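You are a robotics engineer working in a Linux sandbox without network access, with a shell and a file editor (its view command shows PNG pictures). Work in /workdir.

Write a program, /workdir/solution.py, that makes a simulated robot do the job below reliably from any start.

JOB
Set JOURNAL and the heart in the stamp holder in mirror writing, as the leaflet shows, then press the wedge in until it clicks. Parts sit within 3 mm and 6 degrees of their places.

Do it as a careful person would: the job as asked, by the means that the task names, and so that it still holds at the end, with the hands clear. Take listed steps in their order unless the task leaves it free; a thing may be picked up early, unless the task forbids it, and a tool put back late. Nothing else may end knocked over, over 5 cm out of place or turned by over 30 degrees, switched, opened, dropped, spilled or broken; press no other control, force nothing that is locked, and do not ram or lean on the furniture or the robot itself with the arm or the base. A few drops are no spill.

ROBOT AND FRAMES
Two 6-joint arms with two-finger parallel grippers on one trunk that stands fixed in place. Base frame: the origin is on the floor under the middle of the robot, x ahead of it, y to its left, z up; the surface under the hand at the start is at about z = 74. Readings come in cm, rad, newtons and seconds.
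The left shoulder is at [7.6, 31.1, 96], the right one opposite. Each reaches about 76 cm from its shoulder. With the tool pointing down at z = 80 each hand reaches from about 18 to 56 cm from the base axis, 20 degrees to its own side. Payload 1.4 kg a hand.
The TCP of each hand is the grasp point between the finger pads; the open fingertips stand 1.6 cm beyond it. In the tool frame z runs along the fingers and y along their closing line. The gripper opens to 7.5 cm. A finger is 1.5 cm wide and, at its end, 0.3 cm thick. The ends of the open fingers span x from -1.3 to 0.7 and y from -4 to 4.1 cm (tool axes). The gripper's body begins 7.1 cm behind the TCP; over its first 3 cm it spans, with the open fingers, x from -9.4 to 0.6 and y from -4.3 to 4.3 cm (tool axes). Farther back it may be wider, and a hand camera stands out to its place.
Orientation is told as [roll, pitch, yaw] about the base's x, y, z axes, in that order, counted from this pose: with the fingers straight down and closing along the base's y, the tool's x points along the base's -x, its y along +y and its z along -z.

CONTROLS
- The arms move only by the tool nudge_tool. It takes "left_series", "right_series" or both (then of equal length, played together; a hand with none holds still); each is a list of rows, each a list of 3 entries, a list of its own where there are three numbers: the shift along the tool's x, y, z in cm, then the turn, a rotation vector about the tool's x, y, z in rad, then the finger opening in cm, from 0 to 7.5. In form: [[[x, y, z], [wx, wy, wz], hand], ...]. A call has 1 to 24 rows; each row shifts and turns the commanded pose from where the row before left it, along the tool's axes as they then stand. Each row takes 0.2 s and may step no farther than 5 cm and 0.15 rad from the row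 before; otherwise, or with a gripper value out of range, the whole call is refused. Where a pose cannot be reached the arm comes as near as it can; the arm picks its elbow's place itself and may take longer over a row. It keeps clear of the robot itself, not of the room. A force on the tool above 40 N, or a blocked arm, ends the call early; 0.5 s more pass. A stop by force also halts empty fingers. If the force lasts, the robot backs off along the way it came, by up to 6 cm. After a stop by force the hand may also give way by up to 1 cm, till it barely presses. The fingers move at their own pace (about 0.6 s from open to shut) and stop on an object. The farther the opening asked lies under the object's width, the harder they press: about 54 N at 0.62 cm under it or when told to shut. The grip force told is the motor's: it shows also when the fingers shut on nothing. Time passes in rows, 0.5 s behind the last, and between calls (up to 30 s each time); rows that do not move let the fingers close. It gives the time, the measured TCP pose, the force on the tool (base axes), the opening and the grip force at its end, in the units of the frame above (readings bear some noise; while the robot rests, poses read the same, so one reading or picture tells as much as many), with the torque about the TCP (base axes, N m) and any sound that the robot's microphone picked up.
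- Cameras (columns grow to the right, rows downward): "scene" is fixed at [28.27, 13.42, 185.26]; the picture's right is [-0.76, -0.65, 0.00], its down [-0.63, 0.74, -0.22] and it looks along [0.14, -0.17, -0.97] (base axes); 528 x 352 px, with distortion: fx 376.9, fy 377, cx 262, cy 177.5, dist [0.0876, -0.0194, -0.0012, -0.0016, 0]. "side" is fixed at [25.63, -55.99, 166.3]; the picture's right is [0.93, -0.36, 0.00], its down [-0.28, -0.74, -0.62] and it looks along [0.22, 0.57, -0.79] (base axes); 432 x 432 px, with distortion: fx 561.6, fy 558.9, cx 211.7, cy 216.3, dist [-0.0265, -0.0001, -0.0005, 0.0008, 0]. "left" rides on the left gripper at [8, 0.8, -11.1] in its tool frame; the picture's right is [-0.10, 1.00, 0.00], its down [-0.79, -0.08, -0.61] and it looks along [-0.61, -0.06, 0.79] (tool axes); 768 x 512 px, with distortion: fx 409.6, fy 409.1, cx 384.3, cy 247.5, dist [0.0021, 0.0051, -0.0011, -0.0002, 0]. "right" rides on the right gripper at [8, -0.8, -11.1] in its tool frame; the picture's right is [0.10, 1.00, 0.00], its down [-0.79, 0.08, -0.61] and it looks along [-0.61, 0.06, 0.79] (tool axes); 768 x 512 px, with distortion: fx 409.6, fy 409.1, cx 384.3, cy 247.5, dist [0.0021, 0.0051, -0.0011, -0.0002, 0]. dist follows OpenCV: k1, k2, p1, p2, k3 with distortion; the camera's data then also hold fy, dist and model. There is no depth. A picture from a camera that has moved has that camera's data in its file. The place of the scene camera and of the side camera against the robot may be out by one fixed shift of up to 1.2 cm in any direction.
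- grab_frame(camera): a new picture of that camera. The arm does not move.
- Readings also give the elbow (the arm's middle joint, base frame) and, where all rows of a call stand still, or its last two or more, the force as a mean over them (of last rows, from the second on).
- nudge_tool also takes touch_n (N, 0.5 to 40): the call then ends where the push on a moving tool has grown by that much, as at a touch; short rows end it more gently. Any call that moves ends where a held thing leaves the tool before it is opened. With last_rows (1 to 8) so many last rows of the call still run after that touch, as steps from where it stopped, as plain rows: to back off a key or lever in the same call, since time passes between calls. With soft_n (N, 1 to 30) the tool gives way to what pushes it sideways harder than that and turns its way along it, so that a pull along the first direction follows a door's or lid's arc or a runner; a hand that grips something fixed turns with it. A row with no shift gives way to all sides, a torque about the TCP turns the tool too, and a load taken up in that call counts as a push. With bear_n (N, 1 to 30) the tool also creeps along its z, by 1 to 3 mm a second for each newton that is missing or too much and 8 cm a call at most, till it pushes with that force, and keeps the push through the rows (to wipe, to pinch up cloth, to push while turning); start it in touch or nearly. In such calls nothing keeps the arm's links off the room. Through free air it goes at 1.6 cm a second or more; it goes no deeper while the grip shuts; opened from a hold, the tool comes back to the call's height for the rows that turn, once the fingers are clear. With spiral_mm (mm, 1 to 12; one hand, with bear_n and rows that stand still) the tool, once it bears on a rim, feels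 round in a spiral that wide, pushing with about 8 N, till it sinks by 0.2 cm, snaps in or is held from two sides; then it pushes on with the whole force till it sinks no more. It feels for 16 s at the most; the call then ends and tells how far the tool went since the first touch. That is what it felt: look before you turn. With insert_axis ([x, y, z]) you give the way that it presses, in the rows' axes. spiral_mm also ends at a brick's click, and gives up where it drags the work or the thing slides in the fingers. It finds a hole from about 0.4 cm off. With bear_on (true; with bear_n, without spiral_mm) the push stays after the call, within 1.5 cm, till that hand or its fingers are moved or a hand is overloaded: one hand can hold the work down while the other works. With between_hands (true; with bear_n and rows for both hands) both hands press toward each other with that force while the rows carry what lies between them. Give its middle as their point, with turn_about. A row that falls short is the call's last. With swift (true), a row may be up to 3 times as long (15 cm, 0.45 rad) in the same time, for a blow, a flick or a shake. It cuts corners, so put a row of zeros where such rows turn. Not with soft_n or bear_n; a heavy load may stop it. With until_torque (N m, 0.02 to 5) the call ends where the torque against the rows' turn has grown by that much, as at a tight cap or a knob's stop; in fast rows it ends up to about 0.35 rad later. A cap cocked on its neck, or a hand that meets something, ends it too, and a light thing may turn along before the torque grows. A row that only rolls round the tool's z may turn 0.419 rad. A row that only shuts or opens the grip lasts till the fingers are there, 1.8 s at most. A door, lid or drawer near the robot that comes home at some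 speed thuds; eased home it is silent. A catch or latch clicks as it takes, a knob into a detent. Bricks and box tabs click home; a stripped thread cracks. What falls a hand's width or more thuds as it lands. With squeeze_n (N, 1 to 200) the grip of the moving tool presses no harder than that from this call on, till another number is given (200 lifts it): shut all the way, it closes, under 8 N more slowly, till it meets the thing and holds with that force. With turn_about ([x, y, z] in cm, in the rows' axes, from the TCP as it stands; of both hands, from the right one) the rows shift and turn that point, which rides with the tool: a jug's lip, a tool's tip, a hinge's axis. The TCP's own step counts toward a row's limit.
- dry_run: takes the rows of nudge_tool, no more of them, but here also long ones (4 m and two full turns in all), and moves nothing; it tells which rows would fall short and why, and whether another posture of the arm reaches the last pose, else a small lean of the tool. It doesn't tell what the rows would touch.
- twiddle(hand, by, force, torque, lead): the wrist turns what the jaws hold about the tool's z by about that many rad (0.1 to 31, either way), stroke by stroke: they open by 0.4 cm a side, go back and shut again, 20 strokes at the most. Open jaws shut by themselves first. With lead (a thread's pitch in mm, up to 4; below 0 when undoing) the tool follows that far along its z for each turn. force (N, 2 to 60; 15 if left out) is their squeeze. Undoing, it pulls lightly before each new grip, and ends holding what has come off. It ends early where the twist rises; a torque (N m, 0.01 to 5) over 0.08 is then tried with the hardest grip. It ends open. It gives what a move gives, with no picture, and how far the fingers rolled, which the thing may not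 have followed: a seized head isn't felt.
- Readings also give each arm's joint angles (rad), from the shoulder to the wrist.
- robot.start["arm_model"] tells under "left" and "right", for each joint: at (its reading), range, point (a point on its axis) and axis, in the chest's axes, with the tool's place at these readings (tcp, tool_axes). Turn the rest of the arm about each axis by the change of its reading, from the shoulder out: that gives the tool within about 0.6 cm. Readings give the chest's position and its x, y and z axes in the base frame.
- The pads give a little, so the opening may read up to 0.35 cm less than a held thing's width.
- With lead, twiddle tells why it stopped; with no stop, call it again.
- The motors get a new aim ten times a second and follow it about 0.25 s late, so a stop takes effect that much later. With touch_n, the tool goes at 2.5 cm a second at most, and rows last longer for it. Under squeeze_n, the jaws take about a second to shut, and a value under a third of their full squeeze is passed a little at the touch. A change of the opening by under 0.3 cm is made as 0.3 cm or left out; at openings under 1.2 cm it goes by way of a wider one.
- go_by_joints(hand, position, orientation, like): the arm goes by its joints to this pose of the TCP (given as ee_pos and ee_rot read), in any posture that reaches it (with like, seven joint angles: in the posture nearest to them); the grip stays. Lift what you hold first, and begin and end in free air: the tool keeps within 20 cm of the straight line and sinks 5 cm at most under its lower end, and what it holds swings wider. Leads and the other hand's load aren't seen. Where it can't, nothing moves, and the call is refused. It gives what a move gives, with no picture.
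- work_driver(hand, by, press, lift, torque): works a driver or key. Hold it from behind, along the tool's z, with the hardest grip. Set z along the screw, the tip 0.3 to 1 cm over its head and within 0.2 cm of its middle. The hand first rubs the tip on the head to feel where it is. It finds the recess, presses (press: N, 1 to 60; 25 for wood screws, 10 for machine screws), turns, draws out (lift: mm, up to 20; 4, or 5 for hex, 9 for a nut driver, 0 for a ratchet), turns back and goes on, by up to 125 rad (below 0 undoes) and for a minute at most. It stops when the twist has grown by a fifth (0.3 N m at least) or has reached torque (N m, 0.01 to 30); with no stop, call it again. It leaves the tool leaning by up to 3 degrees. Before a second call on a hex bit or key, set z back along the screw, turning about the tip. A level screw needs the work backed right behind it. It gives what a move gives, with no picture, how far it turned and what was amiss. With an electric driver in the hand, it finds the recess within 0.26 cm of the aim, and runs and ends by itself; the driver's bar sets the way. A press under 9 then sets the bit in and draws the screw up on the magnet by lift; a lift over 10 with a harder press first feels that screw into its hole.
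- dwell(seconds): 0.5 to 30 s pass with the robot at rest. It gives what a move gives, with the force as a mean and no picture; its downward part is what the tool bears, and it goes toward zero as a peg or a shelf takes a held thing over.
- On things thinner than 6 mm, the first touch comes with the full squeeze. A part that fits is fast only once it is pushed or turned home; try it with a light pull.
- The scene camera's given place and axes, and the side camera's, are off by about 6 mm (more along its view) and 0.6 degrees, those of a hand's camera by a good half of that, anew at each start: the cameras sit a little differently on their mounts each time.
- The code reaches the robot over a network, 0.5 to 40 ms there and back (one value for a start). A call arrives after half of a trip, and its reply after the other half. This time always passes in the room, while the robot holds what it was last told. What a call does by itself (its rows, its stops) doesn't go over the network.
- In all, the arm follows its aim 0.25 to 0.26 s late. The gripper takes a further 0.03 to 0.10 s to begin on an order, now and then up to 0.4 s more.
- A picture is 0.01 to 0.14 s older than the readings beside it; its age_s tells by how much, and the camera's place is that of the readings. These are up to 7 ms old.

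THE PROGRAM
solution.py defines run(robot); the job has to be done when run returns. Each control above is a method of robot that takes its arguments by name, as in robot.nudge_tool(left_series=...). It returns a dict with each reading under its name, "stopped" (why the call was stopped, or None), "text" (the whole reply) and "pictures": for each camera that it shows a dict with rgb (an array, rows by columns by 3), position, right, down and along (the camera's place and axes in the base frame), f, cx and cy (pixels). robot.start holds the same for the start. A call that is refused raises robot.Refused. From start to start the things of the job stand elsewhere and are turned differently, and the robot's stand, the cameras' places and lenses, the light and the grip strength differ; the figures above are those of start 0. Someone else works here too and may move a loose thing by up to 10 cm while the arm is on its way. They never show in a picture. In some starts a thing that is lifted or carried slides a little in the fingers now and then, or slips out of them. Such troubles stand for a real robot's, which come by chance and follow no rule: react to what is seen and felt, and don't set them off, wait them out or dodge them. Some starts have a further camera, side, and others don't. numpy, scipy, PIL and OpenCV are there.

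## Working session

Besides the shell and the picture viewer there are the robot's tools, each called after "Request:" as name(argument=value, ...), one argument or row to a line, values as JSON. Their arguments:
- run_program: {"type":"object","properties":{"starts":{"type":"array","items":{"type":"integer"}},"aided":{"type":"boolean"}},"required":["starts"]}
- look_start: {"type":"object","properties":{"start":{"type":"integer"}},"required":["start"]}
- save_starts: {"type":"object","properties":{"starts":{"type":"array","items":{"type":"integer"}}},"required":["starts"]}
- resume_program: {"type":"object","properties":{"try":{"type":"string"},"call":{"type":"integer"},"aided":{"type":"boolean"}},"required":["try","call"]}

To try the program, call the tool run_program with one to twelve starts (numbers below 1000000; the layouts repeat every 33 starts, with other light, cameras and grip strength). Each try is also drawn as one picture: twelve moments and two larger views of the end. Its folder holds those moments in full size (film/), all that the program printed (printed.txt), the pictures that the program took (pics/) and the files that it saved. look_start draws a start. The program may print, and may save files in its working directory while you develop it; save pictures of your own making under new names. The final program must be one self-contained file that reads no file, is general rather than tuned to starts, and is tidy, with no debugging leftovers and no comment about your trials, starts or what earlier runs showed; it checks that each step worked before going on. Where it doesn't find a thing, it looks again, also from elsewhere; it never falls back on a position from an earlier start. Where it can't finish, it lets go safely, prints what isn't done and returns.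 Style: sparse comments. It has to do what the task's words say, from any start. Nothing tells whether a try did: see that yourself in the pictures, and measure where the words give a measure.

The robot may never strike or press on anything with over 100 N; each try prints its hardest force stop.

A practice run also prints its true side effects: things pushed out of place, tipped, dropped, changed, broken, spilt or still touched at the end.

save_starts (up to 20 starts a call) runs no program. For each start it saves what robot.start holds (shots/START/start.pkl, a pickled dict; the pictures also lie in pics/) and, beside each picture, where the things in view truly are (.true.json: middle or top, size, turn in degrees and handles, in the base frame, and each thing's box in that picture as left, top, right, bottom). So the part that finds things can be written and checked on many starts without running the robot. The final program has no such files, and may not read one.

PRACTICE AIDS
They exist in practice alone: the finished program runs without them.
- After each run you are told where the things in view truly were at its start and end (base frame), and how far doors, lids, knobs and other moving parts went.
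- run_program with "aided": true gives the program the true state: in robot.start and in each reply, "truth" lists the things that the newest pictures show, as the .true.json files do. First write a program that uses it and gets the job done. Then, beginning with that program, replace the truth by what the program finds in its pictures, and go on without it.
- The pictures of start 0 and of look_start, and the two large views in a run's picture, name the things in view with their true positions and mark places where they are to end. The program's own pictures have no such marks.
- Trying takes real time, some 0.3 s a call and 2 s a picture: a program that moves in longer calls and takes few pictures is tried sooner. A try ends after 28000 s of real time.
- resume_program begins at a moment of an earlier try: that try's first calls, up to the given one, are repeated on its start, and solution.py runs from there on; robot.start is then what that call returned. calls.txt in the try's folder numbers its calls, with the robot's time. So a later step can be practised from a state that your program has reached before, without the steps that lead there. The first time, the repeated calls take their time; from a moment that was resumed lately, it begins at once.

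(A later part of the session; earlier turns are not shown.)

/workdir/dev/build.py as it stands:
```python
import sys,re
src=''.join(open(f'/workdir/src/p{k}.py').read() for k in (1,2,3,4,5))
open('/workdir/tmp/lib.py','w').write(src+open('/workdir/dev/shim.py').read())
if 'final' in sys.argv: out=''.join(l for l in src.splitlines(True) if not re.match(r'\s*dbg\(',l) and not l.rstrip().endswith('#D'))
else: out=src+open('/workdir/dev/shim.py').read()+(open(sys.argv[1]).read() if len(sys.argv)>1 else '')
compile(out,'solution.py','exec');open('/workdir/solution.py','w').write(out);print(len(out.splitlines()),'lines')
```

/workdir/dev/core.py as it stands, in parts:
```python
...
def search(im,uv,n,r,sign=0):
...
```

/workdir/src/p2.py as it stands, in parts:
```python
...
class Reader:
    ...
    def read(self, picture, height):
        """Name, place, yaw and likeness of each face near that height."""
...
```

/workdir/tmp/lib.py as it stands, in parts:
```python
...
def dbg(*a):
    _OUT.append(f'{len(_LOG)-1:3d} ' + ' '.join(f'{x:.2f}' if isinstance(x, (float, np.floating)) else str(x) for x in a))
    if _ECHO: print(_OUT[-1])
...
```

View /workdir/tmp/a.png

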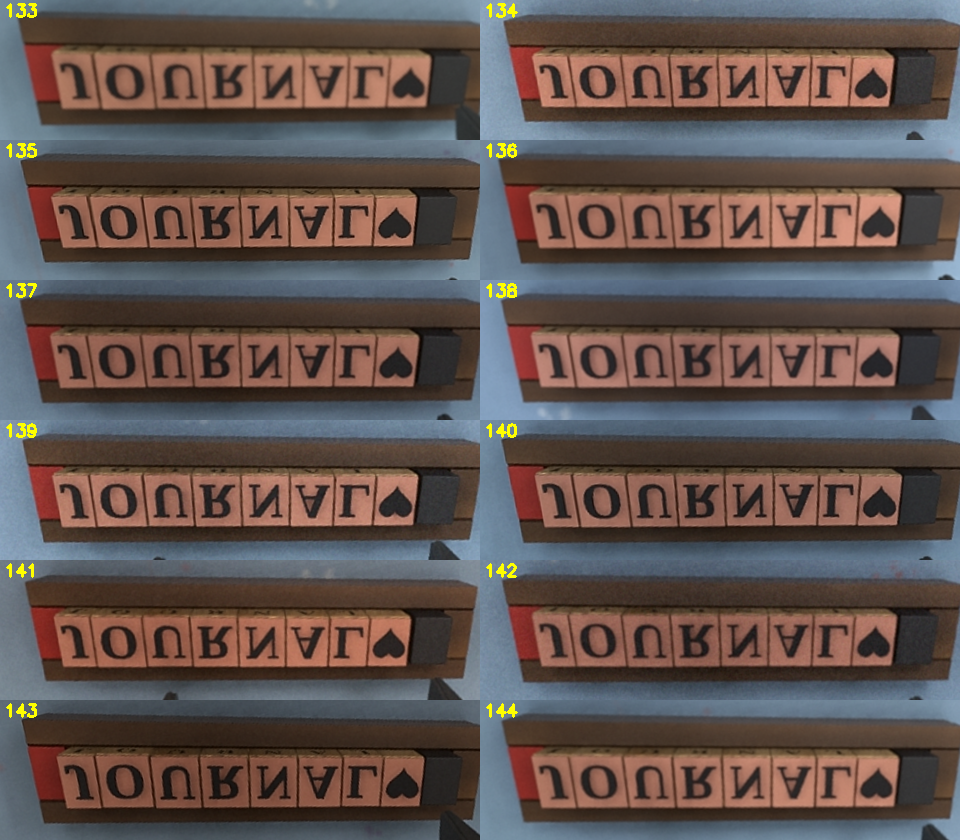

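Request:
run_program(
  starts=[145,146,147,148,149,150,151,152,153,154,155],
  aided=false,
)

```text
start 145: the program ran to its end; ended at 319 s after 199 calls; force stops 0; side effects: stamp holder is still touched; picture: runs/038_start145/film.png
truly, at the start (base frame, cm): stamp holder middle [63.8, 0.1, 75.0], turned -134.0 degrees; letter j block middle [60.9, 23.7, 75.6], turned -65.0 degrees; letter o block middle [55.5, 21.2, 75.6], turned -65.0 degrees; letter u block middle [44.3, -19.7, 75.6], turned -64.0 degrees; letter r block middle [49.6, -17.0, 75.6], turned -64.0 degrees; letter n block middle [53.1, 26.2, 75.6], turned -65.0 degrees; letter a block middle [56.2, 33.7, 75.6], turned -65.0 degrees; letter l block middle [50.8, 31.2, 75.6], turned -65.0 degrees; heart block middle [46.7, -24.6, 75.6], turned -64.0 degrees; locking wedge middle [49.1, -29.6, 75.5], turned -64.0 degrees; white type tray middle [49.4, -23.3, 74.4], turned -64.0 degrees; letter s block middle [52.1, -22.0, 75.6], turned -64.0 degrees; letter t block middle [54.5, -26.9, 75.6], turned -64.0 degrees; grey type tray middle [55.8, 27.4, 74.4], turned -65.0 degrees; letter e block middle [58.6, 28.7, 75.6], turned -65.0 degrees
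truly, at the end (base frame, cm): stamp holder middle [24.0, -47.4, 90.2], turned 179.0 degrees; letter j block middle [61.5, 24.3, 75.6], turned -64.0 degrees; letter o block middle [56.2, 21.6, 75.6], turned -64.0 degrees; letter u block middle [44.3, -19.7, 75.6], turned -64.0 degrees; letter r block middle [49.6, -17.0, 75.6], turned -64.0 degrees; letter n block middle [53.7, 26.5, 75.6], turned -63.0 degrees; letter a block middle [56.6, 34.1, 75.6], turned -63.0 degrees; letter l block middle [51.3, 31.5, 75.6], turned -63.0 degrees; heart block middle [46.7, -24.6, 75.6], turned -64.0 degrees; locking wedge middle [49.1, -29.6, 75.5], turned -64.0 degrees; white type tray middle [49.4, -23.3, 74.4], turned -64.0 degrees; letter t block middle [54.5, -26.9, 75.6], turned -64.0 degrees; letter s block middle [52.1, -22.0, 75.6], turned -64.0 degrees; grey type tray middle [56.4, 27.9, 74.4], turned -63.0 degrees; letter e block middle [59.1, 29.2, 75.6], turned -63.0 degrees
stopped: cannot put the holder down
not done: set the J, set the O, set the U, set the R, set the N, set the A, set the L, set the heart, set the wedge, press the wedge in

start 146: the program ran to its end; ended at 537 s after 348 calls; force stops 0; side effects: none; picture: runs/038_start146/film.png
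truly, at the start (base frame, cm): stamp holder middle [42.0, 14.6, 75.0], turned 64.0 degrees; letter j block middle [66.0, 9.5, 75.6], turned -74.0 degrees; letter o block middle [60.2, 7.8, 75.6], turned -74.0 degrees; letter u block middle [41.0, -18.4, 75.6], turned -72.0 degrees; letter r block middle [46.7, -16.6, 75.6], turned -72.0 degrees; letter n block middle [58.6, 13.1, 75.6], turned -74.0 degrees; letter a block middle [62.8, 20.1, 75.6], turned -74.0 degrees; letter l block middle [57.1, 18.4, 75.6], turned -74.0 degrees; heart block middle [42.6, -23.6, 75.6], turned -72.0 degrees; locking wedge middle [44.3, -28.9, 75.5], turned -72.0 degrees; white type tray middle [45.5, -22.7, 74.4], turned -72.0 degrees; letter s block middle [48.4, -21.8, 75.6], turned -72.0 degrees; letter t block middle [50.0, -27.0, 75.6], turned -72.0 degrees
truly, at the end (base frame, cm): stamp holder middle [30.9, -0.7, 75.0], turned -90.0 degrees; letter j block middle [30.8, -7.0, 76.2], turned -90.0 degrees; letter o block middle [30.8, -5.6, 76.2], turned -90.0 degrees; letter u block middle [30.9, -3.9, 76.2], turned -90.0 degrees; letter r block middle [30.9, -2.3, 76.2], turned -90.0 degrees; letter n block middle [30.9, -0.6, 76.2], turned -90.0 degrees; letter a block middle [30.9, 1.0, 76.2], turned -90.0 degrees; letter l block middle [30.9, 2.5, 76.2], turned -90.0 degrees; heart block middle [30.9, 4.0, 76.2], turned -90.0 degrees; locking wedge middle [30.9, 5.6, 76.1], turned 88.0 degrees; letter t block middle [50.0, -27.0, 75.6], turned -72.0 degrees; white type tray middle [45.5, -22.7, 74.4], turned -72.0 degrees; letter s block middle [48.4, -21.8, 75.6], turned -72.0 degrees
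done

start 147: the program ran to its end; ended at 550 s after 353 calls; force stops 0; side effects: none; picture: runs/038_start147/film.png
truly, at the start (base frame, cm): stamp holder middle [44.9, -4.8, 75.0], turned 108.0 degrees; letter j block middle [63.7, 9.0, 75.6], turned -91.0 degrees; letter o block middle [57.7, 9.1, 75.6], turned -91.0 degrees; letter u block middle [43.2, -23.8, 75.6], turned -72.0 degrees; letter r block middle [49.0, -22.0, 75.6], turned -72.0 degrees; letter n block middle [57.8, 14.6, 75.6], turned -91.0 degrees; letter a block middle [63.9, 20.0, 75.6], turned -91.0 degrees; letter l block middle [57.9, 20.1, 75.6], turned -91.0 degrees; heart block middle [44.9, -29.1, 75.6], turned -72.0 degrees; locking wedge middle [46.6, -34.3, 75.5], turned -72.0 degrees; white type tray middle [47.8, -28.1, 74.4], turned -72.0 degrees; letter s block middle [50.6, -27.2, 75.6], turned -72.0 degrees; letter t block middle [52.3, -32.5, 75.6], turned -72.0 degrees
truly, at the end (base frame, cm): stamp holder middle [31.7, -1.2, 75.0], turned -89.0 degrees; letter j block middle [31.9, -7.5, 76.2], turned -89.0 degrees; letter o block middle [31.8, -6.1, 76.2], turned -89.0 degrees; letter u block middle [31.8, -4.4, 76.2], turned -89.0 degrees; letter r block middle [31.8, -2.8, 76.2], turned -89.0 degrees; letter n block middle [31.7, -1.1, 76.2], turned -89.0 degrees; letter a block middle [31.7, 0.5, 76.2], turned -89.0 degrees; letter l block middle [31.7, 2.0, 76.2], turned -89.0 degrees; heart block middle [31.6, 3.5, 76.2], turned -89.0 degrees; locking wedge middle [31.6, 5.1, 76.1], turned 91.0 degrees; white type tray middle [47.8, -28.1, 74.4], turned -72.0 degrees; letter t block middle [52.3, -32.5, 75.6], turned -72.0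 degrees; letter s block middle [50.6, -27.2, 75.6], turned -72.0 degrees
done

start 148: the program ran to its end; ended at 482 s after 300 calls; force stops 0; side effects: none; picture: runs/038_start148/film.png
truly, at the start (base frame, cm): stamp holder middle [48.0, -6.3, 75.0], turned 97.0 degrees; letter j block middle [42.7, 10.9, 75.6], turned -113.0 degrees; letter o block middle [37.2, 13.3, 75.6], turned -113.0 degrees; letter u block middle [49.2, -26.0, 75.6], turned -100.0 degrees; letter r block middle [55.1, -27.1, 75.6], turned -100.0 degrees; letter n block middle [39.4, 18.3, 75.6], turned -113.0 degrees; letter a block middle [47.1, 21.0, 75.6], turned -113.0 degrees; letter l block middle [41.6, 23.4, 75.6], turned -113.0 degrees; heart block middle [48.2, -31.4, 75.6], turned -100.0 degrees; locking wedge middle [47.3, -36.9, 75.5], turned -100.0 degrees; letter t block middle [53.2, -37.9, 75.6], turned -100.0 degrees; grey type tray middle [42.1, 17.1, 74.4], turned -113.0 degrees; white type tray middle [51.2, -32.0, 74.4], turned -100.0 degrees; letter e block middle [44.9, 15.9, 75.6], turned -113.0 degrees; letter s block middle [54.1, -32.5, 75.6], turned -100.0 degrees
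truly, at the end (base frame, cm): stamp holder middle [28.7, -1.6, 75.0], turned -90.0 degrees; letter j block middle [28.7, -8.0, 76.2], turned -90.0 degrees; letter o block middle [28.7, -6.5, 76.2], turned -90.0 degrees; letter u block middle [28.7, -4.9, 76.2], turned -90.0 degrees; letter r block middle [28.7, -3.2, 76.2], turned -90.0 degrees; letter n block middle [28.7, -1.6, 76.2], turned -90.0 degrees; letter a block middle [28.7, 0.1, 76.2], turned -90.0 degrees; letter l block middle [28.7, 1.6, 76.2], turned -90.0 degrees; heart block middle [28.7, 3.1, 76.2], turned -90.0 degrees; locking wedge middle [28.7, 4.6, 76.1], turned 89.0 degrees; letter t block middle [53.2, -37.9, 75.6], turned -100.0 degrees; white type tray middle [51.2, -32.0, 74.4], turned -100.0 degrees; letter s block middle [54.1, -32.5, 75.6], turned -100.0 degrees; grey type tray middle [42.1, 17.1, 74.4], turned -113.0 degrees; letter e block middle [44.9, 15.9, 75.6], turned -113.0 degrees
done

start 149: the program ran to its end; ended at 419 s after 264 calls; force stops 0; side effects: none; picture: runs/038_start149/film.png
truly, at the start (base frame, cm): stamp holder middle [44.9, 0.1, 75.0], turned 33.0 degrees; letter j block middle [50.3, 16.0, 75.6], turned -119.0 degrees; letter o block middle [45.1, 18.9, 75.6], turned -119.0 degrees; letter u block middle [35.8, -24.0, 75.6], turned -62.0 degrees; letter r block middle [41.1, -21.2, 75.6], turned -62.0 degrees; letter n block middle [47.7, 23.7, 75.6], turned -119.0 degrees; letter a block middle [55.7, 25.5, 75.6], turned -119.0 degrees; letter l block middle [50.4, 28.5, 75.6], turned -119.0 degrees; heart block middle [38.4, -28.9, 75.6], turned -62.0 degrees; locking wedge middle [41.0, -33.7, 75.5], turned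 -62.0 degrees; letter s block middle [43.7, -26.1, 75.6], turned -62.0 degrees; white type tray middle [41.1, -27.5, 74.4], turned -62.0 degrees; letter t block middle [46.3, -30.9, 75.6], turned -62.0 degrees; grey type tray middle [50.4, 22.2, 74.4], turned -119.0 degrees; letter e block middle [53.0, 20.8, 75.6], turned -119.0 degrees
truly, at the end (base frame, cm): stamp holder middle [31.1, -0.8, 75.0], turned -91.0 degrees; letter j block middle [31.1, -7.2, 76.2], turned -91.0 degrees; letter o block middle [31.1, -5.7, 76.2], turned -91.0 degrees; letter u block middle [31.1, -4.1, 76.2], turned -91.0 degrees; letter r block middle [31.1, -2.5, 76.2], turned -91.0 degrees; letter n block middle [31.1, -0.8, 76.2], turned -91.0 degrees; letter a block middle [31.2, 0.8, 76.2], turned -91.0 degrees; letter l block middle [31.2, 2.3, 76.2], turned -91.0 degrees; heart block middle [31.2, 3.8, 76.2], turned -91.0 degrees; locking wedge middle [31.2, 5.4, 76.1], turned 88.0 degrees; white type tray middle [41.1, -27.5, 74.4], turned -62.0 degrees; letter t block middle [46.3, -30.9, 75.6], turned -62.0 degrees; letter s block middle [43.7, -26.1, 75.6], turned -62.0 degrees; grey type tray middle [50.4, 22.2, 74.4], turned -119.0 degrees; letter e block middle [53.0, 20.8, 75.6], turned -119.0 degrees
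done

start 150: the program ran to its end; ended at 516 s after 334 calls; force stops 0; side effects: none; picture: runs/038_start150/film.png
truly, at the start (base frame, cm): stamp holder middle [52.8, 1.1, 75.0], turned -24.0 degrees; letter j block middle [38.4, 17.6, 75.6], turned -130.0 degrees; letter o block middle [33.7, 21.5, 75.6], turned -130.0 degrees; letter u block middle [50.9, -23.9, 75.6], turned -57.0 degrees; letter r block middle [56.0, -20.7, 75.6], turned -57.0 degrees; letter n block middle [37.3, 25.7, 75.6], turned -130.0 degrees; letter a block middle [45.4, 26.1, 75.6], turned -130.0 degrees; letter l block middle [40.8, 29.9, 75.6], turned -130.0 degrees; heart block middle [53.9, -28.5, 75.6], turned -57.0 degrees; locking wedge middle [56.9, -33.2, 75.5], turned -57.0 degrees; letter e block middle [41.9, 21.8, 75.6], turned -130.0 degrees; grey type tray middle [39.6, 23.8, 74.4], turned -130.0 degrees; white type tray middle [56.5, -26.9, 74.4], turned -57.0 degrees; letter s block middle [59.0, -25.3, 75.6], turned -57.0 degrees; letter t block middle [62.0, -29.9, 75.6], turned -57.0 degrees
truly, at the end (base frame, cm): stamp holder middle [29.7, -0.8, 75.0], turned -89.0 degrees; letter j block middle [29.8, -7.2, 76.2], turned -89.0 degrees; letter o block middle [29.7, -5.7, 76.2], turned -89.0 degrees; letter u block middle [29.7, -4.0, 76.2], turned -89.0 degrees; letter r block middle [29.7, -2.4, 76.2], turned -89.0 degrees; letter n block middle [29.7, -0.7, 76.2], turned -90.0 degrees; letter a block middle [29.7, 0.9, 76.2], turned -90.0 degrees; letter l block middle [29.7, 2.4, 76.2], turned -90.0 degrees; heart block middle [29.6, 3.9, 76.2], turned -90.0 degrees; locking wedge middle [29.6, 5.4, 76.1], turned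 90.0 degrees; grey type tray middle [39.6, 23.8, 74.4], turned -130.0 degrees; letter e block middle [41.9, 21.8, 75.6], turned -130.0 degrees; white type tray middle [56.5, -26.9, 74.4], turned -57.0 degrees
done

start 151: the program ran to its end; ended at 541 s after 364 calls; force stops 0; side effects: none; picture: runs/038_start151/film.png
truly, at the start (base frame, cm): stamp holder middle [55.6, -2.4, 75.0], turned -167.0 degrees; letter j block middle [52.9, 14.0, 75.6], turned -68.0 degrees; letter o block middle [47.3, 11.8, 75.6], turned -68.0 degrees; letter u block middle [55.9, -18.2, 75.6], turned -97.0 degrees; letter r block middle [61.8, -18.9, 75.6], turned -97.0 degrees; letter n block middle [45.3, 16.9, 75.6], turned -68.0 degrees; letter a block middle [48.8, 24.2, 75.6], turned -68.0 degrees; letter l block middle [43.3, 22.0, 75.6], turned -68.0 degrees; heart block middle [55.2, -23.6, 75.6], turned -97.0 degrees; locking wedge middle [54.6, -29.1, 75.5], turned -97.0 degrees; grey type tray middle [48.1, 18.0, 74.4], turned -68.0 degrees; letter e block middle [50.9, 19.1, 75.6], turned -68.0 degrees; letter t block middle [60.6, -29.8, 75.6], turned -97.0 degrees; white type tray middle [58.2, -24.0, 74.4], turned -97.0 degrees
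truly, at the end (base frame, cm): stamp holder middle [30.3, -1.0, 75.0], turned -91.0 degrees; letter j block middle [30.2, -7.4, 76.2], turned -91.0 degrees; letter o block middle [30.2, -5.9, 76.2], turned -90.0 degrees; letter u block middle [30.3, -4.2, 76.2], turned -91.0 degrees; letter r block middle [30.3, -2.6, 76.2], turned -91.0 degrees; letter n block middle [30.3, -1.0, 76.2], turned -91.0 degrees; letter a block middle [30.3, 0.7, 76.2], turned -91.0 degrees; letter l block middle [30.3, 2.2, 76.2], turned -90.0 degrees; heart block middle [30.3, 3.7, 76.2], turned -90.0 degrees; locking wedge middle [30.4, 5.3, 76.1], turned 89.0 degrees; grey type tray middle [48.1, 18.0, 74.4], turned -68.0 degrees; letter e block middle [50.9, 19.1, 75.6], turned -68.0 degrees; letter t block middle [60.6, -29.8, 75.6], turned -97.0 degrees; white type tray middle [58.2, -24.0, 74.4], turned -97.0 degrees
done

start 152: the program ran to its end; ended at 505 s after 314 calls; force stops 0; side effects: none; picture: runs/038_start152/film.png
truly, at the start (base frame, cm): stamp holder middle [57.5, 2.6, 75.0], turned -148.0 degrees; letter j block middle [57.9, 18.5, 75.6], turned -116.0 degrees; letter o block middle [52.5, 21.1, 75.6], turned -116.0 degrees; letter u block middle [49.7, -20.4, 75.6], turned -99.0 degrees; letter r block middle [55.6, -21.4, 75.6], turned -99.0 degrees; letter n block middle [54.9, 26.1, 75.6], turned -116.0 degrees; letter a block middle [62.7, 28.4, 75.6], turned -116.0 degrees; letter l block middle [57.3, 31.0, 75.6], turned -116.0 degrees; heart block middle [48.8, -25.9, 75.6], turned -99.0 degrees; locking wedge middle [48.0, -31.3, 75.5], turned -99.0 degrees; letter t block middle [53.9, -32.2, 75.6], turned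 -99.0 degrees; white type tray middle [51.8, -26.3, 74.4], turned -99.0 degrees; letter s block middle [54.8, -26.8, 75.6], turned -99.0 degrees; grey type tray middle [57.6, 24.8, 74.4], turned -116.0 degrees
truly, at the end (base frame, cm): stamp holder middle [31.1, -1.8, 75.0], turned -89.0 degrees; letter j block middle [31.2, -8.2, 76.2], turned -89.0 degrees; letter o block middle [31.2, -6.7, 76.2], turned -89.0 degrees; letter u block middle [31.2, -5.0, 76.2], turned -89.0 degrees; letter r block middle [31.1, -3.4, 76.2], turned -89.0 degrees; letter n block middle [31.1, -1.7, 76.2], turned -89.0 degrees; letter a block middle [31.0, -0.1, 76.2], turned -89.0 degrees; letter l block middle [31.0, 1.4, 76.2], turned -89.0 degrees; heart block middle [31.0, 2.9, 76.2], turned -89.0 degrees; locking wedge middle [31.0, 4.4, 76.1], turned 91.0 degrees; letter t block middle [53.9, -32.2, 75.6], turned -99.0 degrees; white type tray middle [51.8, -26.3, 74.4], turned -99.0 degrees; letter s block middle [54.8, -26.8, 75.6], turned -99.0 degrees; grey type tray middle [57.6, 24.8, 74.4], turned -116.0 degrees
done

start 153: the program ran to its end; ended at 470 s after 308 calls; force stops 0; side effects: none; picture: runs/038_start153/film.png
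truly, at the start (base frame, cm): stamp holder middle [57.1, -0.3, 75.0], turned 59.0 degrees; letter j block middle [58.4, 19.7, 75.6], turned -101.0 degrees; letter o block middle [52.5, 20.8, 75.6], turned -101.0 degrees; letter u block middle [48.6, -18.5, 75.6], turned -124.0 degrees; letter r block middle [53.6, -21.8, 75.6], turned -124.0 degrees; letter n block middle [53.5, 26.2, 75.6], turned -101.0 degrees; letter a block middle [60.5, 30.5, 75.6], turned -101.0 degrees; letter l block middle [54.6, 31.6, 75.6], turned -101.0 degrees; heart block middle [45.6, -23.1, 75.6], turned -124.0 degrees; locking wedge middle [42.6, -27.7, 75.5], turned -124.0 degrees; letter t block middle [47.5, -31.0, 75.6], turned -124.0 degrees; letter s block middle [50.6, -26.4, 75.6], turned -124.0 degrees; white type tray middle [48.1, -24.8, 74.4], turned -124.0 degrees; grey type tray middle [56.5, 25.7, 74.4], turned -101.0 degrees
truly, at the end (base frame, cm): stamp holder middle [29.8, -1.5, 75.0], turned -90.0 degrees; letter j block middle [29.8, -7.8, 76.2], turned -89.0 degrees; letter o block middle [29.8, -6.3, 76.2], turned -90.0 degrees; letter u block middle [29.8, -4.6, 76.2], turned -90.0 degrees; letter r block middle [29.8, -3.0, 76.2], turned -90.0 degrees; letter n block middle [29.8, -1.3, 76.2], turned -90.0 degrees; letter a block middle [29.8, 0.3, 76.2], turned -90.0 degrees; letter l block middle [29.8, 1.8, 76.2], turned -90.0 degrees; heart block middle [29.8, 3.3, 76.2], turned -90.0 degrees; locking wedge middle [29.8, 4.8, 76.1], turned -90.0 degrees; letter t block middle [47.5, -31.0, 75.6], turned -124.0 degrees; white type tray middle [48.1, -24.8, 74.4], turned -124.0 degrees; letter s block middle [50.6, -26.4, 75.6], turned -124.0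 degrees; grey type tray middle [56.5, 25.7, 74.4], turned -101.0 degrees
the holder slipped out of the fingers
done

start 154: the program ran to its end; ended at 517 s after 326 calls; force stops 0; side effects: none; picture: runs/038_start154/film.png
truly, at the start (base frame, cm): stamp holder middle [51.4, -0.1, 75.0], turned 130.0 degrees; letter j block middle [53.5, 15.6, 75.6], turned -87.0 degrees; letter o block middle [47.5, 15.3, 75.6], turned -87.0 degrees; letter u block middle [50.7, -16.2, 75.6], turned -81.0 degrees; letter r block middle [56.6, -15.2, 75.6], turned -81.0 degrees; letter n block middle [47.3, 20.8, 75.6], turned -87.0 degrees; letter a block middle [53.0, 26.6, 75.6], turned -87.0 degrees; letter l block middle [47.0, 26.3, 75.6], turned -87.0 degrees; heart block middle [51.6, -21.6, 75.6], turned -81.0 degrees; locking wedge middle [52.5, -27.1, 75.5], turned -81.0 degrees; letter t block middle [58.4, -26.1, 75.6], turned -81.0 degrees; grey type tray middle [50.3, 20.9, 74.4], turned -87.0 degrees; white type tray middle [54.6, -21.1, 74.4], turned -81.0 degrees; letter e block middle [53.3, 21.1, 75.6], turned -87.0 degrees
truly, at the end (base frame, cm): stamp holder middle [30.5, -2.0, 75.0], turned -90.0 degrees; letter j block middle [30.5, -8.3, 76.2], turned -90.0 degrees; letter o block middle [30.5, -6.9, 76.2], turned -90.0 degrees; letter u block middle [30.5, -5.2, 76.2], turned -91.0 degrees; letter r block middle [30.5, -3.6, 76.2], turned -90.0 degrees; letter n block middle [30.5, -1.9, 76.2], turned -90.0 degrees; letter a block middle [30.5, -0.3, 76.2], turned -90.0 degrees; letter l block middle [30.5, 1.2, 76.2], turned -90.0 degrees; heart block middle [30.6, 2.7, 76.2], turned -90.0 degrees; locking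 wedge middle [30.6, 4.2, 76.1], turned 90.0 degrees; grey type tray middle [50.3, 20.9, 74.4], turned -87.0 degrees; letter e block middle [53.3, 21.1, 75.6], turned -87.0 degrees; letter t block middle [58.4, -26.1, 75.6], turned -81.0 degrees; white type tray middle [54.6, -21.1, 74.4], turned -81.0 degrees
done

start 155: the program ran to its end; ended at 419 s after 271 calls; force stops 0; side effects: none; picture: runs/038_start155/film.png
truly, at the start (base frame, cm): stamp holder middle [40.6, 0.0, 75.0], turned 21.0 degrees; letter j block middle [48.6, 19.5, 75.6], turned -78.0 degrees; letter o block middle [42.7, 18.3, 75.6], turned -78.0 degrees; letter u block middle [46.3, -22.3, 75.6], turned -77.0 degrees; letter r block middle [52.2, -20.9, 75.6], turned -77.0 degrees; letter n block middle [41.6, 23.7, 75.6], turned -78.0 degrees; letter a block middle [46.4, 30.3, 75.6], turned -78.0 degrees; letter l block middle [40.5, 29.1, 75.6], turned -78.0 degrees; heart block middle [47.6, -27.6, 75.6], turned -77.0 degrees; locking wedge middle [48.9, -33.0, 75.5], turned -77.0 degrees; grey type tray middle [44.5, 24.3, 74.4], turned -78.0 degrees; letter e block middle [47.5, 24.9, 75.6], turned -78.0 degrees; white type tray middle [50.5, -26.9, 74.4], turned -77.0 degrees; letter s block middle [53.4, -26.2, 75.6], turned -77.0 degrees; letter t block middle [54.7, -31.6, 75.6], turned -77.0 degrees
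truly, at the end (base frame, cm): stamp holder middle [30.1, -0.2, 75.0], turned -100.0 degrees; letter j block middle [29.0, -6.5, 76.2], turned -100.0 degrees; letter o block middle [29.3, -5.0, 76.2], turned -100.0 degrees; letter u block middle [29.5, -3.4, 76.2], turned -100.0 degrees; letter r block middle [29.8, -1.8, 76.2], turned -100.0 degrees; letter n block middle [30.1, -0.1, 76.2], turned -100.0 degrees; letter a block middle [30.3, 1.5, 76.2], turned -100.0 degrees; letter l block middle [30.6, 3.0, 76.2], turned -100.0 degrees; heart block middle [30.9, 4.4, 76.2], turned -100.0 degrees; locking wedge middle [31.1, 6.0, 76.1], turned 80.0 degrees; grey type tray middle [44.6, 24.3, 74.4], turned -78.0 degrees; letter e block middle [47.5, 24.9, 75.6], turned -78.0 degrees; white type tray middle [50.5, -26.9, 74.4], turned -77.0 degrees; letter t block middle [54.7, -31.6, 75.6], turned -77.0 degrees; letter s block middle [53.4, -26.2, 75.6], turned -77.0 degrees
the holder slipped out of the fingers
done
```

View /workdir/runs/038_start145/film.png

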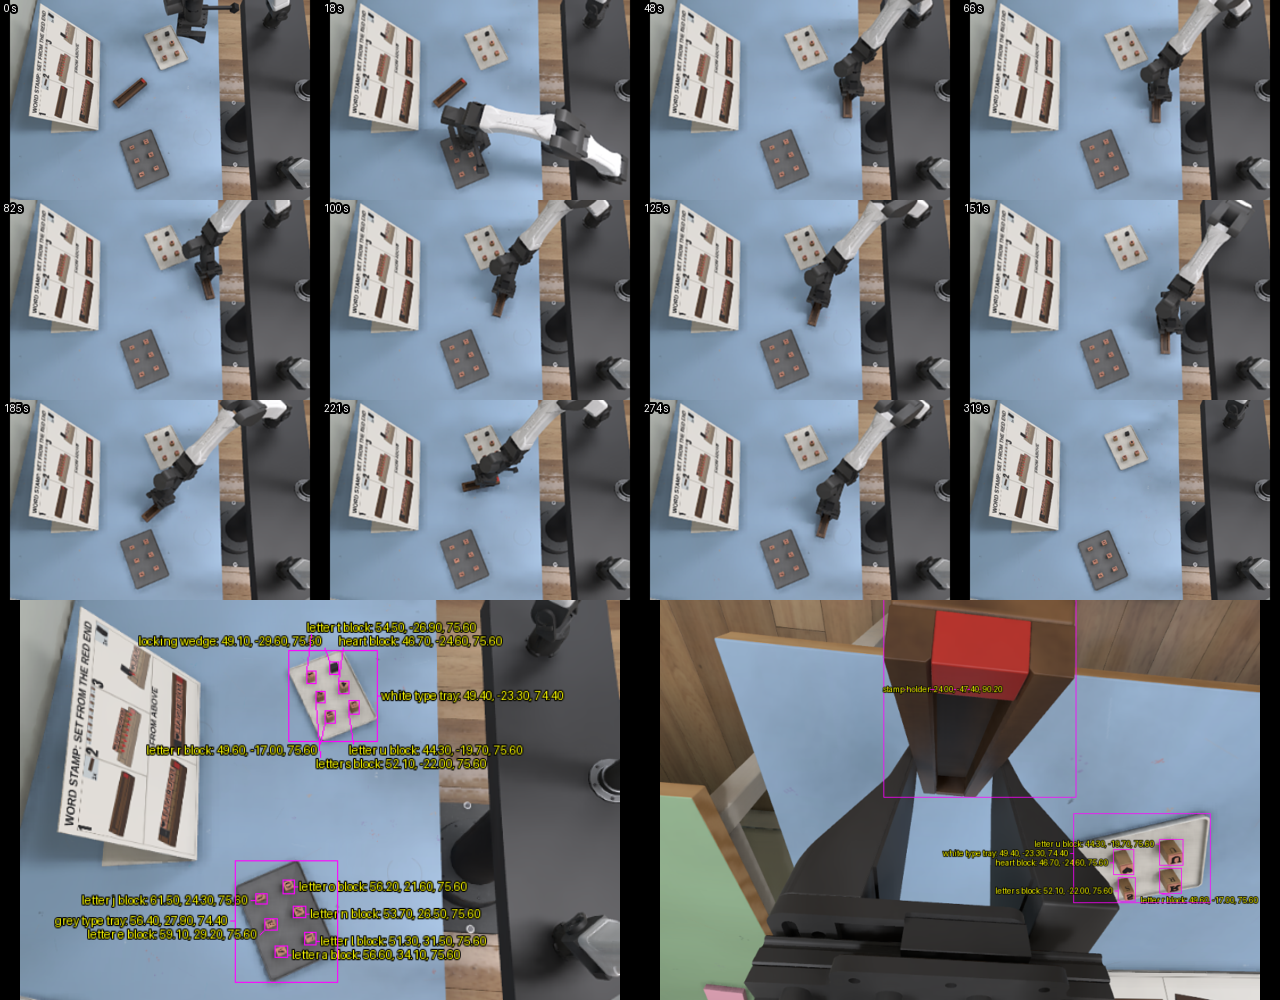

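```bash
cd /workdir && ls runs/038_start145/pics | grep png | tr '\n' ' '; sed -n 14,60p runs/038_start145/calls.txt | tr '\n' ';'; cp solution.py tmp/solution_037.py; python dev/build.py
```

```text
000_left.png 000_right.png 000_scene.png 000_side.png 003_scene.png 005_left.png 008_left.png 011_left.png 015_right.png 017_right.png 020_right.png 022_right.png 027_right.png 030_right.png 035_right.png 040_right.png 045_right.png 050_right.png 055_right.png 060_right.png 065_right.png 070_right.png 075_right.png 080_right.png 085_right.png 090_right.png 095_right.png 099_right.png 104_right.png 109_right.png 113_right.png 118_right.png 123_right.png 127_right.png 132_right.png 136_right.png 141_right.png 145_right.png 150_right.png 154_right.png 159_right.png 163_right.png 168_right.png 172_right.png 177_right.png 181_right.png 186_right.png 190_right.png 194_right.png 199_right.png 203_right.png 208_right.png 212_right.png 217_right.png 221_right.png 225_right.png 230_right.png 14 28.2 s grab_frame;15 33.6 s nudge_tool;16 33.7 s grab_frame;17 37.5 s nudge_tool;18 37.5 s grab_frame;19 40.5 s nudge_tool;20 42.0 s nudge_tool;21 42.9 s nudge_tool;22 42.9 s grab_frame;23 48.5 s nudge_tool;24 48.5 s grab_frame;25 50.2 s nudge_tool;26 51.4 s nudge_tool;27 54.5 s nudge_tool;28 54.5 s grab_frame;29 56.1 s nudge_tool;30 57.2 s nudge_tool;31 60.0 s nudge_tool;32 60.0 s grab_frame;33 61.5 s nudge_tool;34 62.2 s nudge_tool;35 65.6 s nudge_tool;36 65.6 s grab_frame;37 67.1 s nudge_tool;38 68.2 s nudge_tool;39 71.0 s nudge_tool;40 71.0 s grab_frame;41 72.6 s nudge_tool;42 73.7 s nudge_tool;43 76.8 s nudge_tool;44 76.9 s grab_frame;45 78.4 s nudge_tool;46 79.1 s nudge_tool;47 82.4 s nudge_tool;48 82.5 s grab_frame;49 84.2 s nudge_tool;50 84.9 s nudge_tool;51 88.5 s nudge_tool;52 88.5 s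 grab_frame;53 90.0 s nudge_tool;54 91.2 s nudge_tool;55 94.5 s nudge_tool;56 94.5 s grab_frame;57 96.0 s nudge_tool;58 96.8 s nudge_tool;59 100.1 s nudge_tool;60 100.1 s grab_frame;1775 lines
```

Request:
run_program(
  starts=[145],
  aided=true,
)

```text
start 145: the program ran to its end; ended at 474 s after 311 calls; force stops 0; side effects: none; picture: runs/039_start145/film.png
truly, at the start (base frame, cm): stamp holder middle [63.8, 0.1, 75.0], turned -134.0 degrees; letter j block middle [60.9, 23.7, 75.6], turned -65.0 degrees; letter o block middle [55.5, 21.2, 75.6], turned -65.0 degrees; letter u block middle [44.3, -19.7, 75.6], turned -64.0 degrees; letter r block middle [49.6, -17.0, 75.6], turned -64.0 degrees; letter n block middle [53.1, 26.2, 75.6], turned -65.0 degrees; letter a block middle [56.2, 33.7, 75.6], turned -65.0 degrees; letter l block middle [50.8, 31.2, 75.6], turned -65.0 degrees; heart block middle [46.7, -24.6, 75.6], turned -64.0 degrees; locking wedge middle [49.1, -29.6, 75.5], turned -64.0 degrees; white type tray middle [49.4, -23.3, 74.4], turned -64.0 degrees; letter s block middle [52.1, -22.0, 75.6], turned -64.0 degrees; letter t block middle [54.5, -26.9, 75.6], turned -64.0 degrees; grey type tray middle [55.8, 27.4, 74.4], turned -65.0 degrees; letter e block middle [58.6, 28.7, 75.6], turned -65.0 degrees
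truly, at the end (base frame, cm): stamp holder middle [31.1, -1.0, 75.0], turned -89.0 degrees; letter j block middle [31.2, -7.4, 76.2], turned -89.0 degrees; letter o block middle [31.2, -6.0, 76.2], turned -89.0 degrees; letter u block middle [31.1, -4.3, 76.2], turned -89.0 degrees; letter r block middle [31.1, -2.7, 76.2], turned -89.0 degrees; letter n block middle [31.1, -1.0, 76.2], turned -89.0 degrees; letter a block middle [31.0, 0.6, 76.2], turned -89.0 degrees; letter l block middle [31.0, 2.1, 76.2], turned -89.0 degrees; heart block middle [31.0, 3.6, 76.2], turned -89.0 degrees; locking wedge middle [30.9, 5.2, 76.1], turned 92.0 degrees; white type tray middle [49.4, -23.3, 74.4], turned -64.0 degrees; letter t block middle [54.5, -26.9, 75.6], turned -64.0 degrees; letter s block middle [52.1, -22.0, 75.6], turned -64.0 degrees; grey type tray middle [55.8, 27.4, 74.4], turned -65.0 degrees; letter e block middle [58.6, 28.7, 75.6], turned -65.0 degrees
done
calls 312 real 398
```

```bash
cd /workdir && r=$(ls -d runs/039*); grep -v like $r/dbg.txt | sed -n '12,70p' | cut -c1-170; python - <<'E'
import cv2,numpy as np
d='/workdir/runs/038_start145/pics/'
ims=[cv2.resize(cv2.imread(d+f'{k:03d}_right.png'),(512,341)) for k in (22,27,30,35)]
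cv2.imwrite('/workdir/tmp/a.png',np.vstack([np.hstack(ims[:2]),np.hstack(ims[2:])]))
E
```

```text
 16 PICK holder right [63.83 -1.5  73.99] -2.37 tilt 0.74 span 3.64 at [ 0.75 -0.    2.12]
 18    holder 0.68 322 ends 39 39 True 52.21 50.43
 18  look right ho0.7  w [-0.   -0.   -0.01]
 20  at grip [ 0.09 -0.05 -0.04]
 21  shut 3.55 [ 0.06 -0.02 -0.07]
 22   hand holder 0.51 269 [-0.09 -0.02 -0.13  0.   -0.    0.  ]
 22  look right   w [0. 0. 0.]
 22 PUT holder [30.5  2.  74. ] -1.57
 24   hand holder 0.47 269 [-0.12  0.01 -0.08 -0.    0.   -0.  ]
 24  look right   w [0. 0. 0.]
 25   down [-0.04  0.03  0.12]
 29    holder 0.59 296 ends 31 31 True 78.04 78.12
 29  look right ho0.6  w [0.01 0.   0.01]
 29 PICK J left [60.73 23.88 74.4 ] -1.15 tilt 0.35 span 1.20 at [-0.   -0.44  2.71]
 32  look left A0.9 E0.8 J0.9  w [-0.04 -0.02  0.  ]
 34  at grip [-0.07 -0.06 -0.1 ]
 35  shut 1.09 [-0.16 -0.08 -0.06]
 36   hand J 0.81 31 [-0.06 -0.    0.03 -0.   -0.03  0.  ]
 36  look left O0.9 A0.8 E0.9  w [-0.02  0.02 -0.  ]
 36 PUT J [43. 10. 74.] -1.57
 38   hand J 0.87 31 [ 0.  0. -0.  0.  0.  0.]
 38  look left   w [0. 0. 0.]
 39   down [ 0.01 -0.04  0.08]
 43  look left J0.8 O0.9 N0.7 L1.0  w [-0.01  0.04 -0.01]
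 43 PICK J left [42.73 10.03 74.  ] -1.55 tilt 0.00 span 1.80 at [-0.6   0.    3.09]
 45    holder 0.78 232 ends 27 28 True 46.93 45.49
 45  look left ho0.8 J0.9  w [-0.   -0.01  0.01]
 47  at grip [ 0.01 -0.06  0.12]
 48  shut 1.68 [-0.04 -0.07  0.08]
 49   hand J 0.43 23 [-0.02 -0.   -0.01  0.    0.   -0.  ]
 49    holder 0.70 176 ends 28 28 True 44.45 41.55
 49  look left ho0.7  w [0. 0. 0.]
 51   hand J 0.39 23 [ 0.02 -0.    0.01  0.    0.01 -0.  ]
 51    holder 0.72 199 ends 45 46 True 64.04 54.05
 51  look left ho0.7  w [-0. -0. -0.]
 51 INSERT J [-3.03 -0.13  4.63] 0.06
 53   lower 2.85 [-0.02  0.05  0.09] [2.5, -3.5, 0.0]
 54   hand J 0.39 23 [ 0.02  0.    0.01 -0.    0.01  0.  ]
 54    holder 0.83 133 ends 0 0 True 61.22 60.76
 54  look left ho0.8  w [ 0.   -0.02  0.01]
 54   hover [-0.05 -0.04  2.88]
 57   ready [-0.1  -0.03  2.56]
 58   lower 1.60 [ 0.12 -0.04  0.03] [-1.1, 0.9, 0.9]
 59   slid [0.26 0.13 1.69] [-2.1, 1.8, -0.1]
 60   lower 1.00 [0.03 0.08 0.13] [1.1, 0.1, 0.0]
 64    holder 0.74 254 ends 11 11 True 73.62 76.27
 64  look left ho0.7  w [ 0. -0. -0.]
 64 find J [30.4  -4.33]
 67    holder 0.74 317 ends 34 34 True 70.74 63.18
 67  look right ho0.7 J@6.38,-0.02 w [0.01 0.01 0.  ]
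 67 PICK O left [54.92 21.03 74.39] -1.16 tilt 0.20 span 1.80 at [-0.3   0.    2.76]
 70    holder 0.68 38 ends 2 2 True 25.11 11.22
 70  look left ho0.7 O1.0  w [-0.02 -0.02 -0.02]
 73  at grip [-0.01  0.09 -0.06]
 74  shut 1.72 [0.05 0.01 0.01]
 75   hand O 0.65 34 [-0.16 -0.   -0.03  0.   -0.05 -0.  ]
 75  look left N0.9 E0.8  w [ 0.03  0.02 -0.  ]
 75 PUT O [41. 10. 74.] -1.57
 77   hand O 0.68 34 [-0.01  0.02  0.    0.   -0.    0.  ]
```

View /workdir/tmp/a.png

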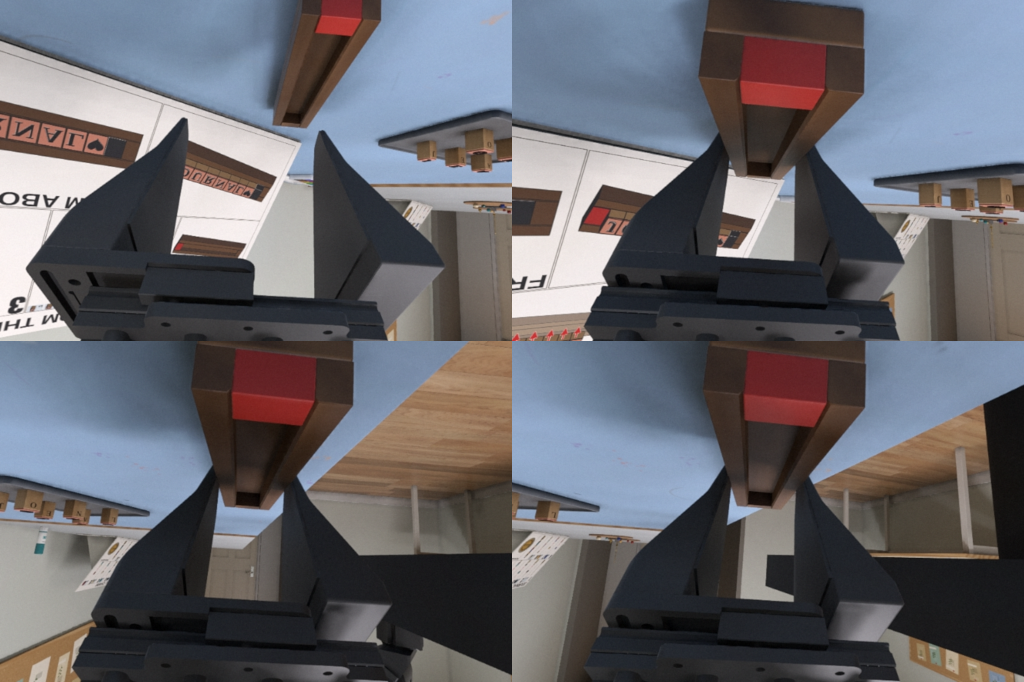

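```bash
cd /workdir && cat dev/shim.py | head -90 | cut -c1-160; cat runs/038_start145/pics/027_right.json | cut -c1-700; ls runs/039_start145 | head
```

```text
import pickle as _pk, traceback as _tb, time as _tm
np.set_printoptions(suppress=True, precision=2, linewidth=200)
_LOG = []; _OUT = []
def dbg(*a):
    _OUT.append(f'{len(_LOG)-1:3d} ' + ' '.join(f'{x:.2f}' if isinstance(x, (float, np.floating)) else str(x) for x in a))
    if _ECHO: print(_OUT[-1])
_ECHO = False
class _Rec:
    def __init__(s, r):
        s._r = r; s.start = r.start; s.Refused = r.Refused; _LOG.append(('start', {}, s._slim(r.start)))
    def _slim(s, x):
        x = dict(x)
        if x.get('pictures'): x['pictures'] = {k: {a: b for a, b in v.items() if a != 'rgb'} for k, v in x['pictures'].items()}
        return x
    def __getattr__(s, n):
        def f(**k):
            x = getattr(s._r, n)(**k); _LOG.append((n, k, s._slim(x))); return x
        return f
_run = run
def run(robot):
    t0 = _tm.time()
    try: _run(_Rec(robot))
    except Exception: print(_tb.format_exc()[-1200:])
    _pk.dump(_LOG, open('log.pkl', 'wb')); open('dbg.txt', 'w').write('\n'.join(_OUT) + '\n')
    print('calls', len(_LOG), 'real', round(_tm.time() - t0))
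_init0 = _Rec.__init__
def _init(s, r):
    _init0(s, r)
    if 'left' not in (r.start.get('pictures') or {}) or 'right' not in r.start['pictures']:
        s.start = dict(r.dwell(seconds=0.5)); s.start['pictures'] = {c: r.grab_frame(camera=c)['pictures'][c] for c in ('left', 'right')}
_Rec.__init__ = _init
_SNAP = {}
_look0 = Scene.look
def _look(s, arm, *a, **k):
    _SNAP[len(_LOG)] = dict(side=arm.side, clock=s.clock, free=s.free.astype(np.float16), wedged=s.wedged, cover=s.belief.cover.astype(np.float32),
        arms=[{n: (getattr(getattr(x, n), 'name', None) if n == 'held' else copy.copy(getattr(x, n))) for n in vars(x) if n not in ('robot', 'reply')} for x in 
        things={n: {m: getattr(t, m) for m in vars(t) if m not in ('edges', 'boxes', 'corners', 'size', 'name')} for n, t in s.things.items()})
    return _look0(s, arm, *a, **k)
Scene.look = _look
_run1 = run
def run(robot):
    _run1(robot); _pk.dump(_SNAP, open('snap.pkl', 'wb'))
def restore(robot, folder, idx):
    """A Job in the state just before the picture of call idx."""
    snap = _pk.load(open(folder + '/snap.pkl', 'rb'))[idx]
    job = Job(robot)
    job.scene.clock, job.scene.belief.cover = snap['clock'], snap['cover'].astype(float)
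    job.scene.free = snap.get('free', job.scene.free).astype(np.float32); job.scene.wedged = snap.get('wedged', snap['things']['wedge']['seat'] is not None)
    for n, d in snap['things'].items(): vars(job.things[n]).update(d)
    for arm, d in zip(job.arms, snap['arms']):
        vars(arm).update(d); arm.held = job.things.get(d['held'])
    return job, job.arms[snap['side'] == 'right']
{"position": [54.44, -9.14, 79.21], "right": [-0.7648, 0.6239, -0.1605], "down": [-0.0428, 0.1994, 0.9789], "along": [0.6428, 0.7557, -0.1258], "f": 409.6, "cx": 384.3, "cy": 247.5, "fy": 409.1, "dist": [0.0021, 0.0051, -0.0011, -0.0002, 0], "model": "radial", "age_s": 0.052}
calls.txt
dbg.txt
film
film.png
log.pkl
pics
printed.txt
snap.pkl
solution.py
```

```bash
cd /workdir && python - <<'E'
import glob,re,numpy as np
n=0
for r in sorted(glob.glob('runs/0[23]*')):
    try: L=open(r+'/dbg.txt').read().splitlines()
    except: continue
    first=False
    for l in L:
        if ' shut ' in l: first=True
        m=re.search(r'hand (\w+) ([\d.]+) (\d+) \[(.*)\]',l)
        if m:
            v=np.array(m.group(4).split(),float); n+=1
            if not first and (np.linalg.norm(v[:3])>0.3 or np.linalg.norm(v[3:])>0.15): print(r[5:],l[:90])
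            first=False
print(n)
E
grep -l slipped runs/*/printed.txt | tr '\n' ' '
```

```text
023_start54  28   hand holder 0.55 265 [ 0.16  0.    0.35  0.   -0.01 -0.  ]
023_start60 130   hand R 0.60 40 [ 0.31 -0.02  0.   -0.    0.16  0.  ]
028_start68  27   hand holder 0.45 265 [ 0.19  0.04 -0.35 -0.    0.03 -0.01]
028_start69 253   hand heart 0.63 35 [ 0.33 -0.02  0.02 -0.    0.17 -0.  ]
028_start75 118   hand R 0.57 40 [ 0.36 -0.02 -0.02  0.    0.19  0.  ]
028_start75 249   hand heart 0.68 41 [ 0.32 -0.02 -0.01 -0.    0.15  0.  ]
030_start91  37   hand holder 0.71 276 [ 0.01  0.01  0.33 -0.    0.    0.  ]
033_start96  30   hand holder 0.65 277 [-0.4  -0.02  0.15  0.   -0.17 -0.01]
033_start97  39   hand holder 0.44 279 [-0.31  0.02  0.27 -0.   -0.01 -0.  ]
034_start101  24   hand holder 0.51 267 [ 0.11  0.    0.38  0.   -0.01  0.  ]
036_start119 271   hand heart 0.62 39 [ 0.32 -0.04 -0.01  0.    0.15 -0.  ]
036_start125  28   hand holder 0.79 140 [-0.1   0.02  0.58  0.   -0.08  0.  ]
036_start129 273   hand heart 0.62 40 [ 0.36 -0.03 -0.02 -0.    0.18 -0.  ]
036_start90 312   hand heart 0.57 35 [ 0.33 -0.   -0.01 -0.    0.17  0.  ]
2785
runs/022_start17/printed.txt runs/030_start81/printed.txt runs/036_start118/printed.txt runs/037_start138/printed.txt runs/038_start153/printed.txt runs/038_start155/printed.txt 
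```

```bash
cd /workdir && cat dev/sn.py; ls dev; ls runs/039_start145/pics | grep png | head -16 | tr '\n' ' '
```

```text
"""python dev/sn.py RUN idx[:x0,y0,x1,y1],... zoom cols : redo recorded looks from their snapshots with the current lib"""
import sys; sys.path[:0]=['/workdir/dev','/workdir/tmp']
from replay import *
import lib,copy
def opened(run):
    F=Fake(run); F.snap=pickle.load(open(F.d+'/snap.pkl','rb')); F.job=lib.Job(F); return F
def redo(F,i):
    job,snap=F.job,F.snap[i]
    job.scene.clock,job.scene.belief.cover=snap['clock'],snap['cover'].astype(float)
    job.scene.wedged=snap.get('wedged',False)
    for n,d in snap['things'].items(): vars(job.things[n]).update(copy.deepcopy(d))
    for arm,d in zip(job.arms,snap['arms']): arm.swing=d['joints'][0]; arm.carries=True; vars(arm).update(copy.deepcopy(d)); arm.held=job.things.get(d['held'])
    arm=job.arms[snap['side']=='right']; F.i=i-1; del lib._OUT[:]
    return arm,lib._look0(job.scene,arm)
if __name__=='__main__':
    z=float(sys.argv[1]); n=int(sys.argv[2]); ims=[]; Fs={}
    for a in sys.argv[3:]:
        r,i,*c=a.split(':'); F=Fs[r]=Fs.get(r) or opened(r); arm,p=redo(F,int(i))
        print('\n'.join(i+l[3:] for l in lib._OUT))
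        items=[(t,t.pose) for t in F.job.things.values() if t.pose is not None and t is not arm.held]
        if arm.held: items.append((arm.held,arm.pose()@lib.invert(arm.grip)))
        crop=[int(v) for v in c[0].split(',')] if c else (ims and crop or [0,0,768,512])
        im=overlay(lib,p,items,z=z); x0,y0,x1,y1=crop; im=im[int(y0*z):,int(x0*z):][:int((y1-y0)*z),:int((x1-x0)*z)].copy()
        cv2.putText(im,r+':'+i,(4,14),0,.5,(0,255,255)); ims.append(im)
    while len(ims)%n: ims.append(ims[0]*0)
    cv2.imwrite('/workdir/tmp/a.png',np.vstack([np.hstack(ims[i:i+n]) for i in range(0,len(ims),n)]))
a1.py
a2.py
a3.py
a4.py
a5.py
a6.py
a7.py
an.py
build.py
core.py
data.py
dims.py
dims2.py
dims3.py
ed.py
err.py
ex1.py
ex2.py
ex3.py
ex4.py
exlib.py
f1.py
f2.py
f3.py
fing.py
glyphs.py
kin.py
last.py
looks.py
mont.py
ov.py
plan.py
plot.py
r.py
reg.py
reg.sh
replay.py
shim.py
sn.py
t1.py
t2.py
t3.py
v1.py
000_left.png 000_right.png 000_scene.png 000_side.png 003_scene.png 005_left.png 008_left.png 011_left.png 015_right.png 017_right.png 020_right.png 022_right.png 027_right.png 030_right.png 036_right.png 040_left.png 
```

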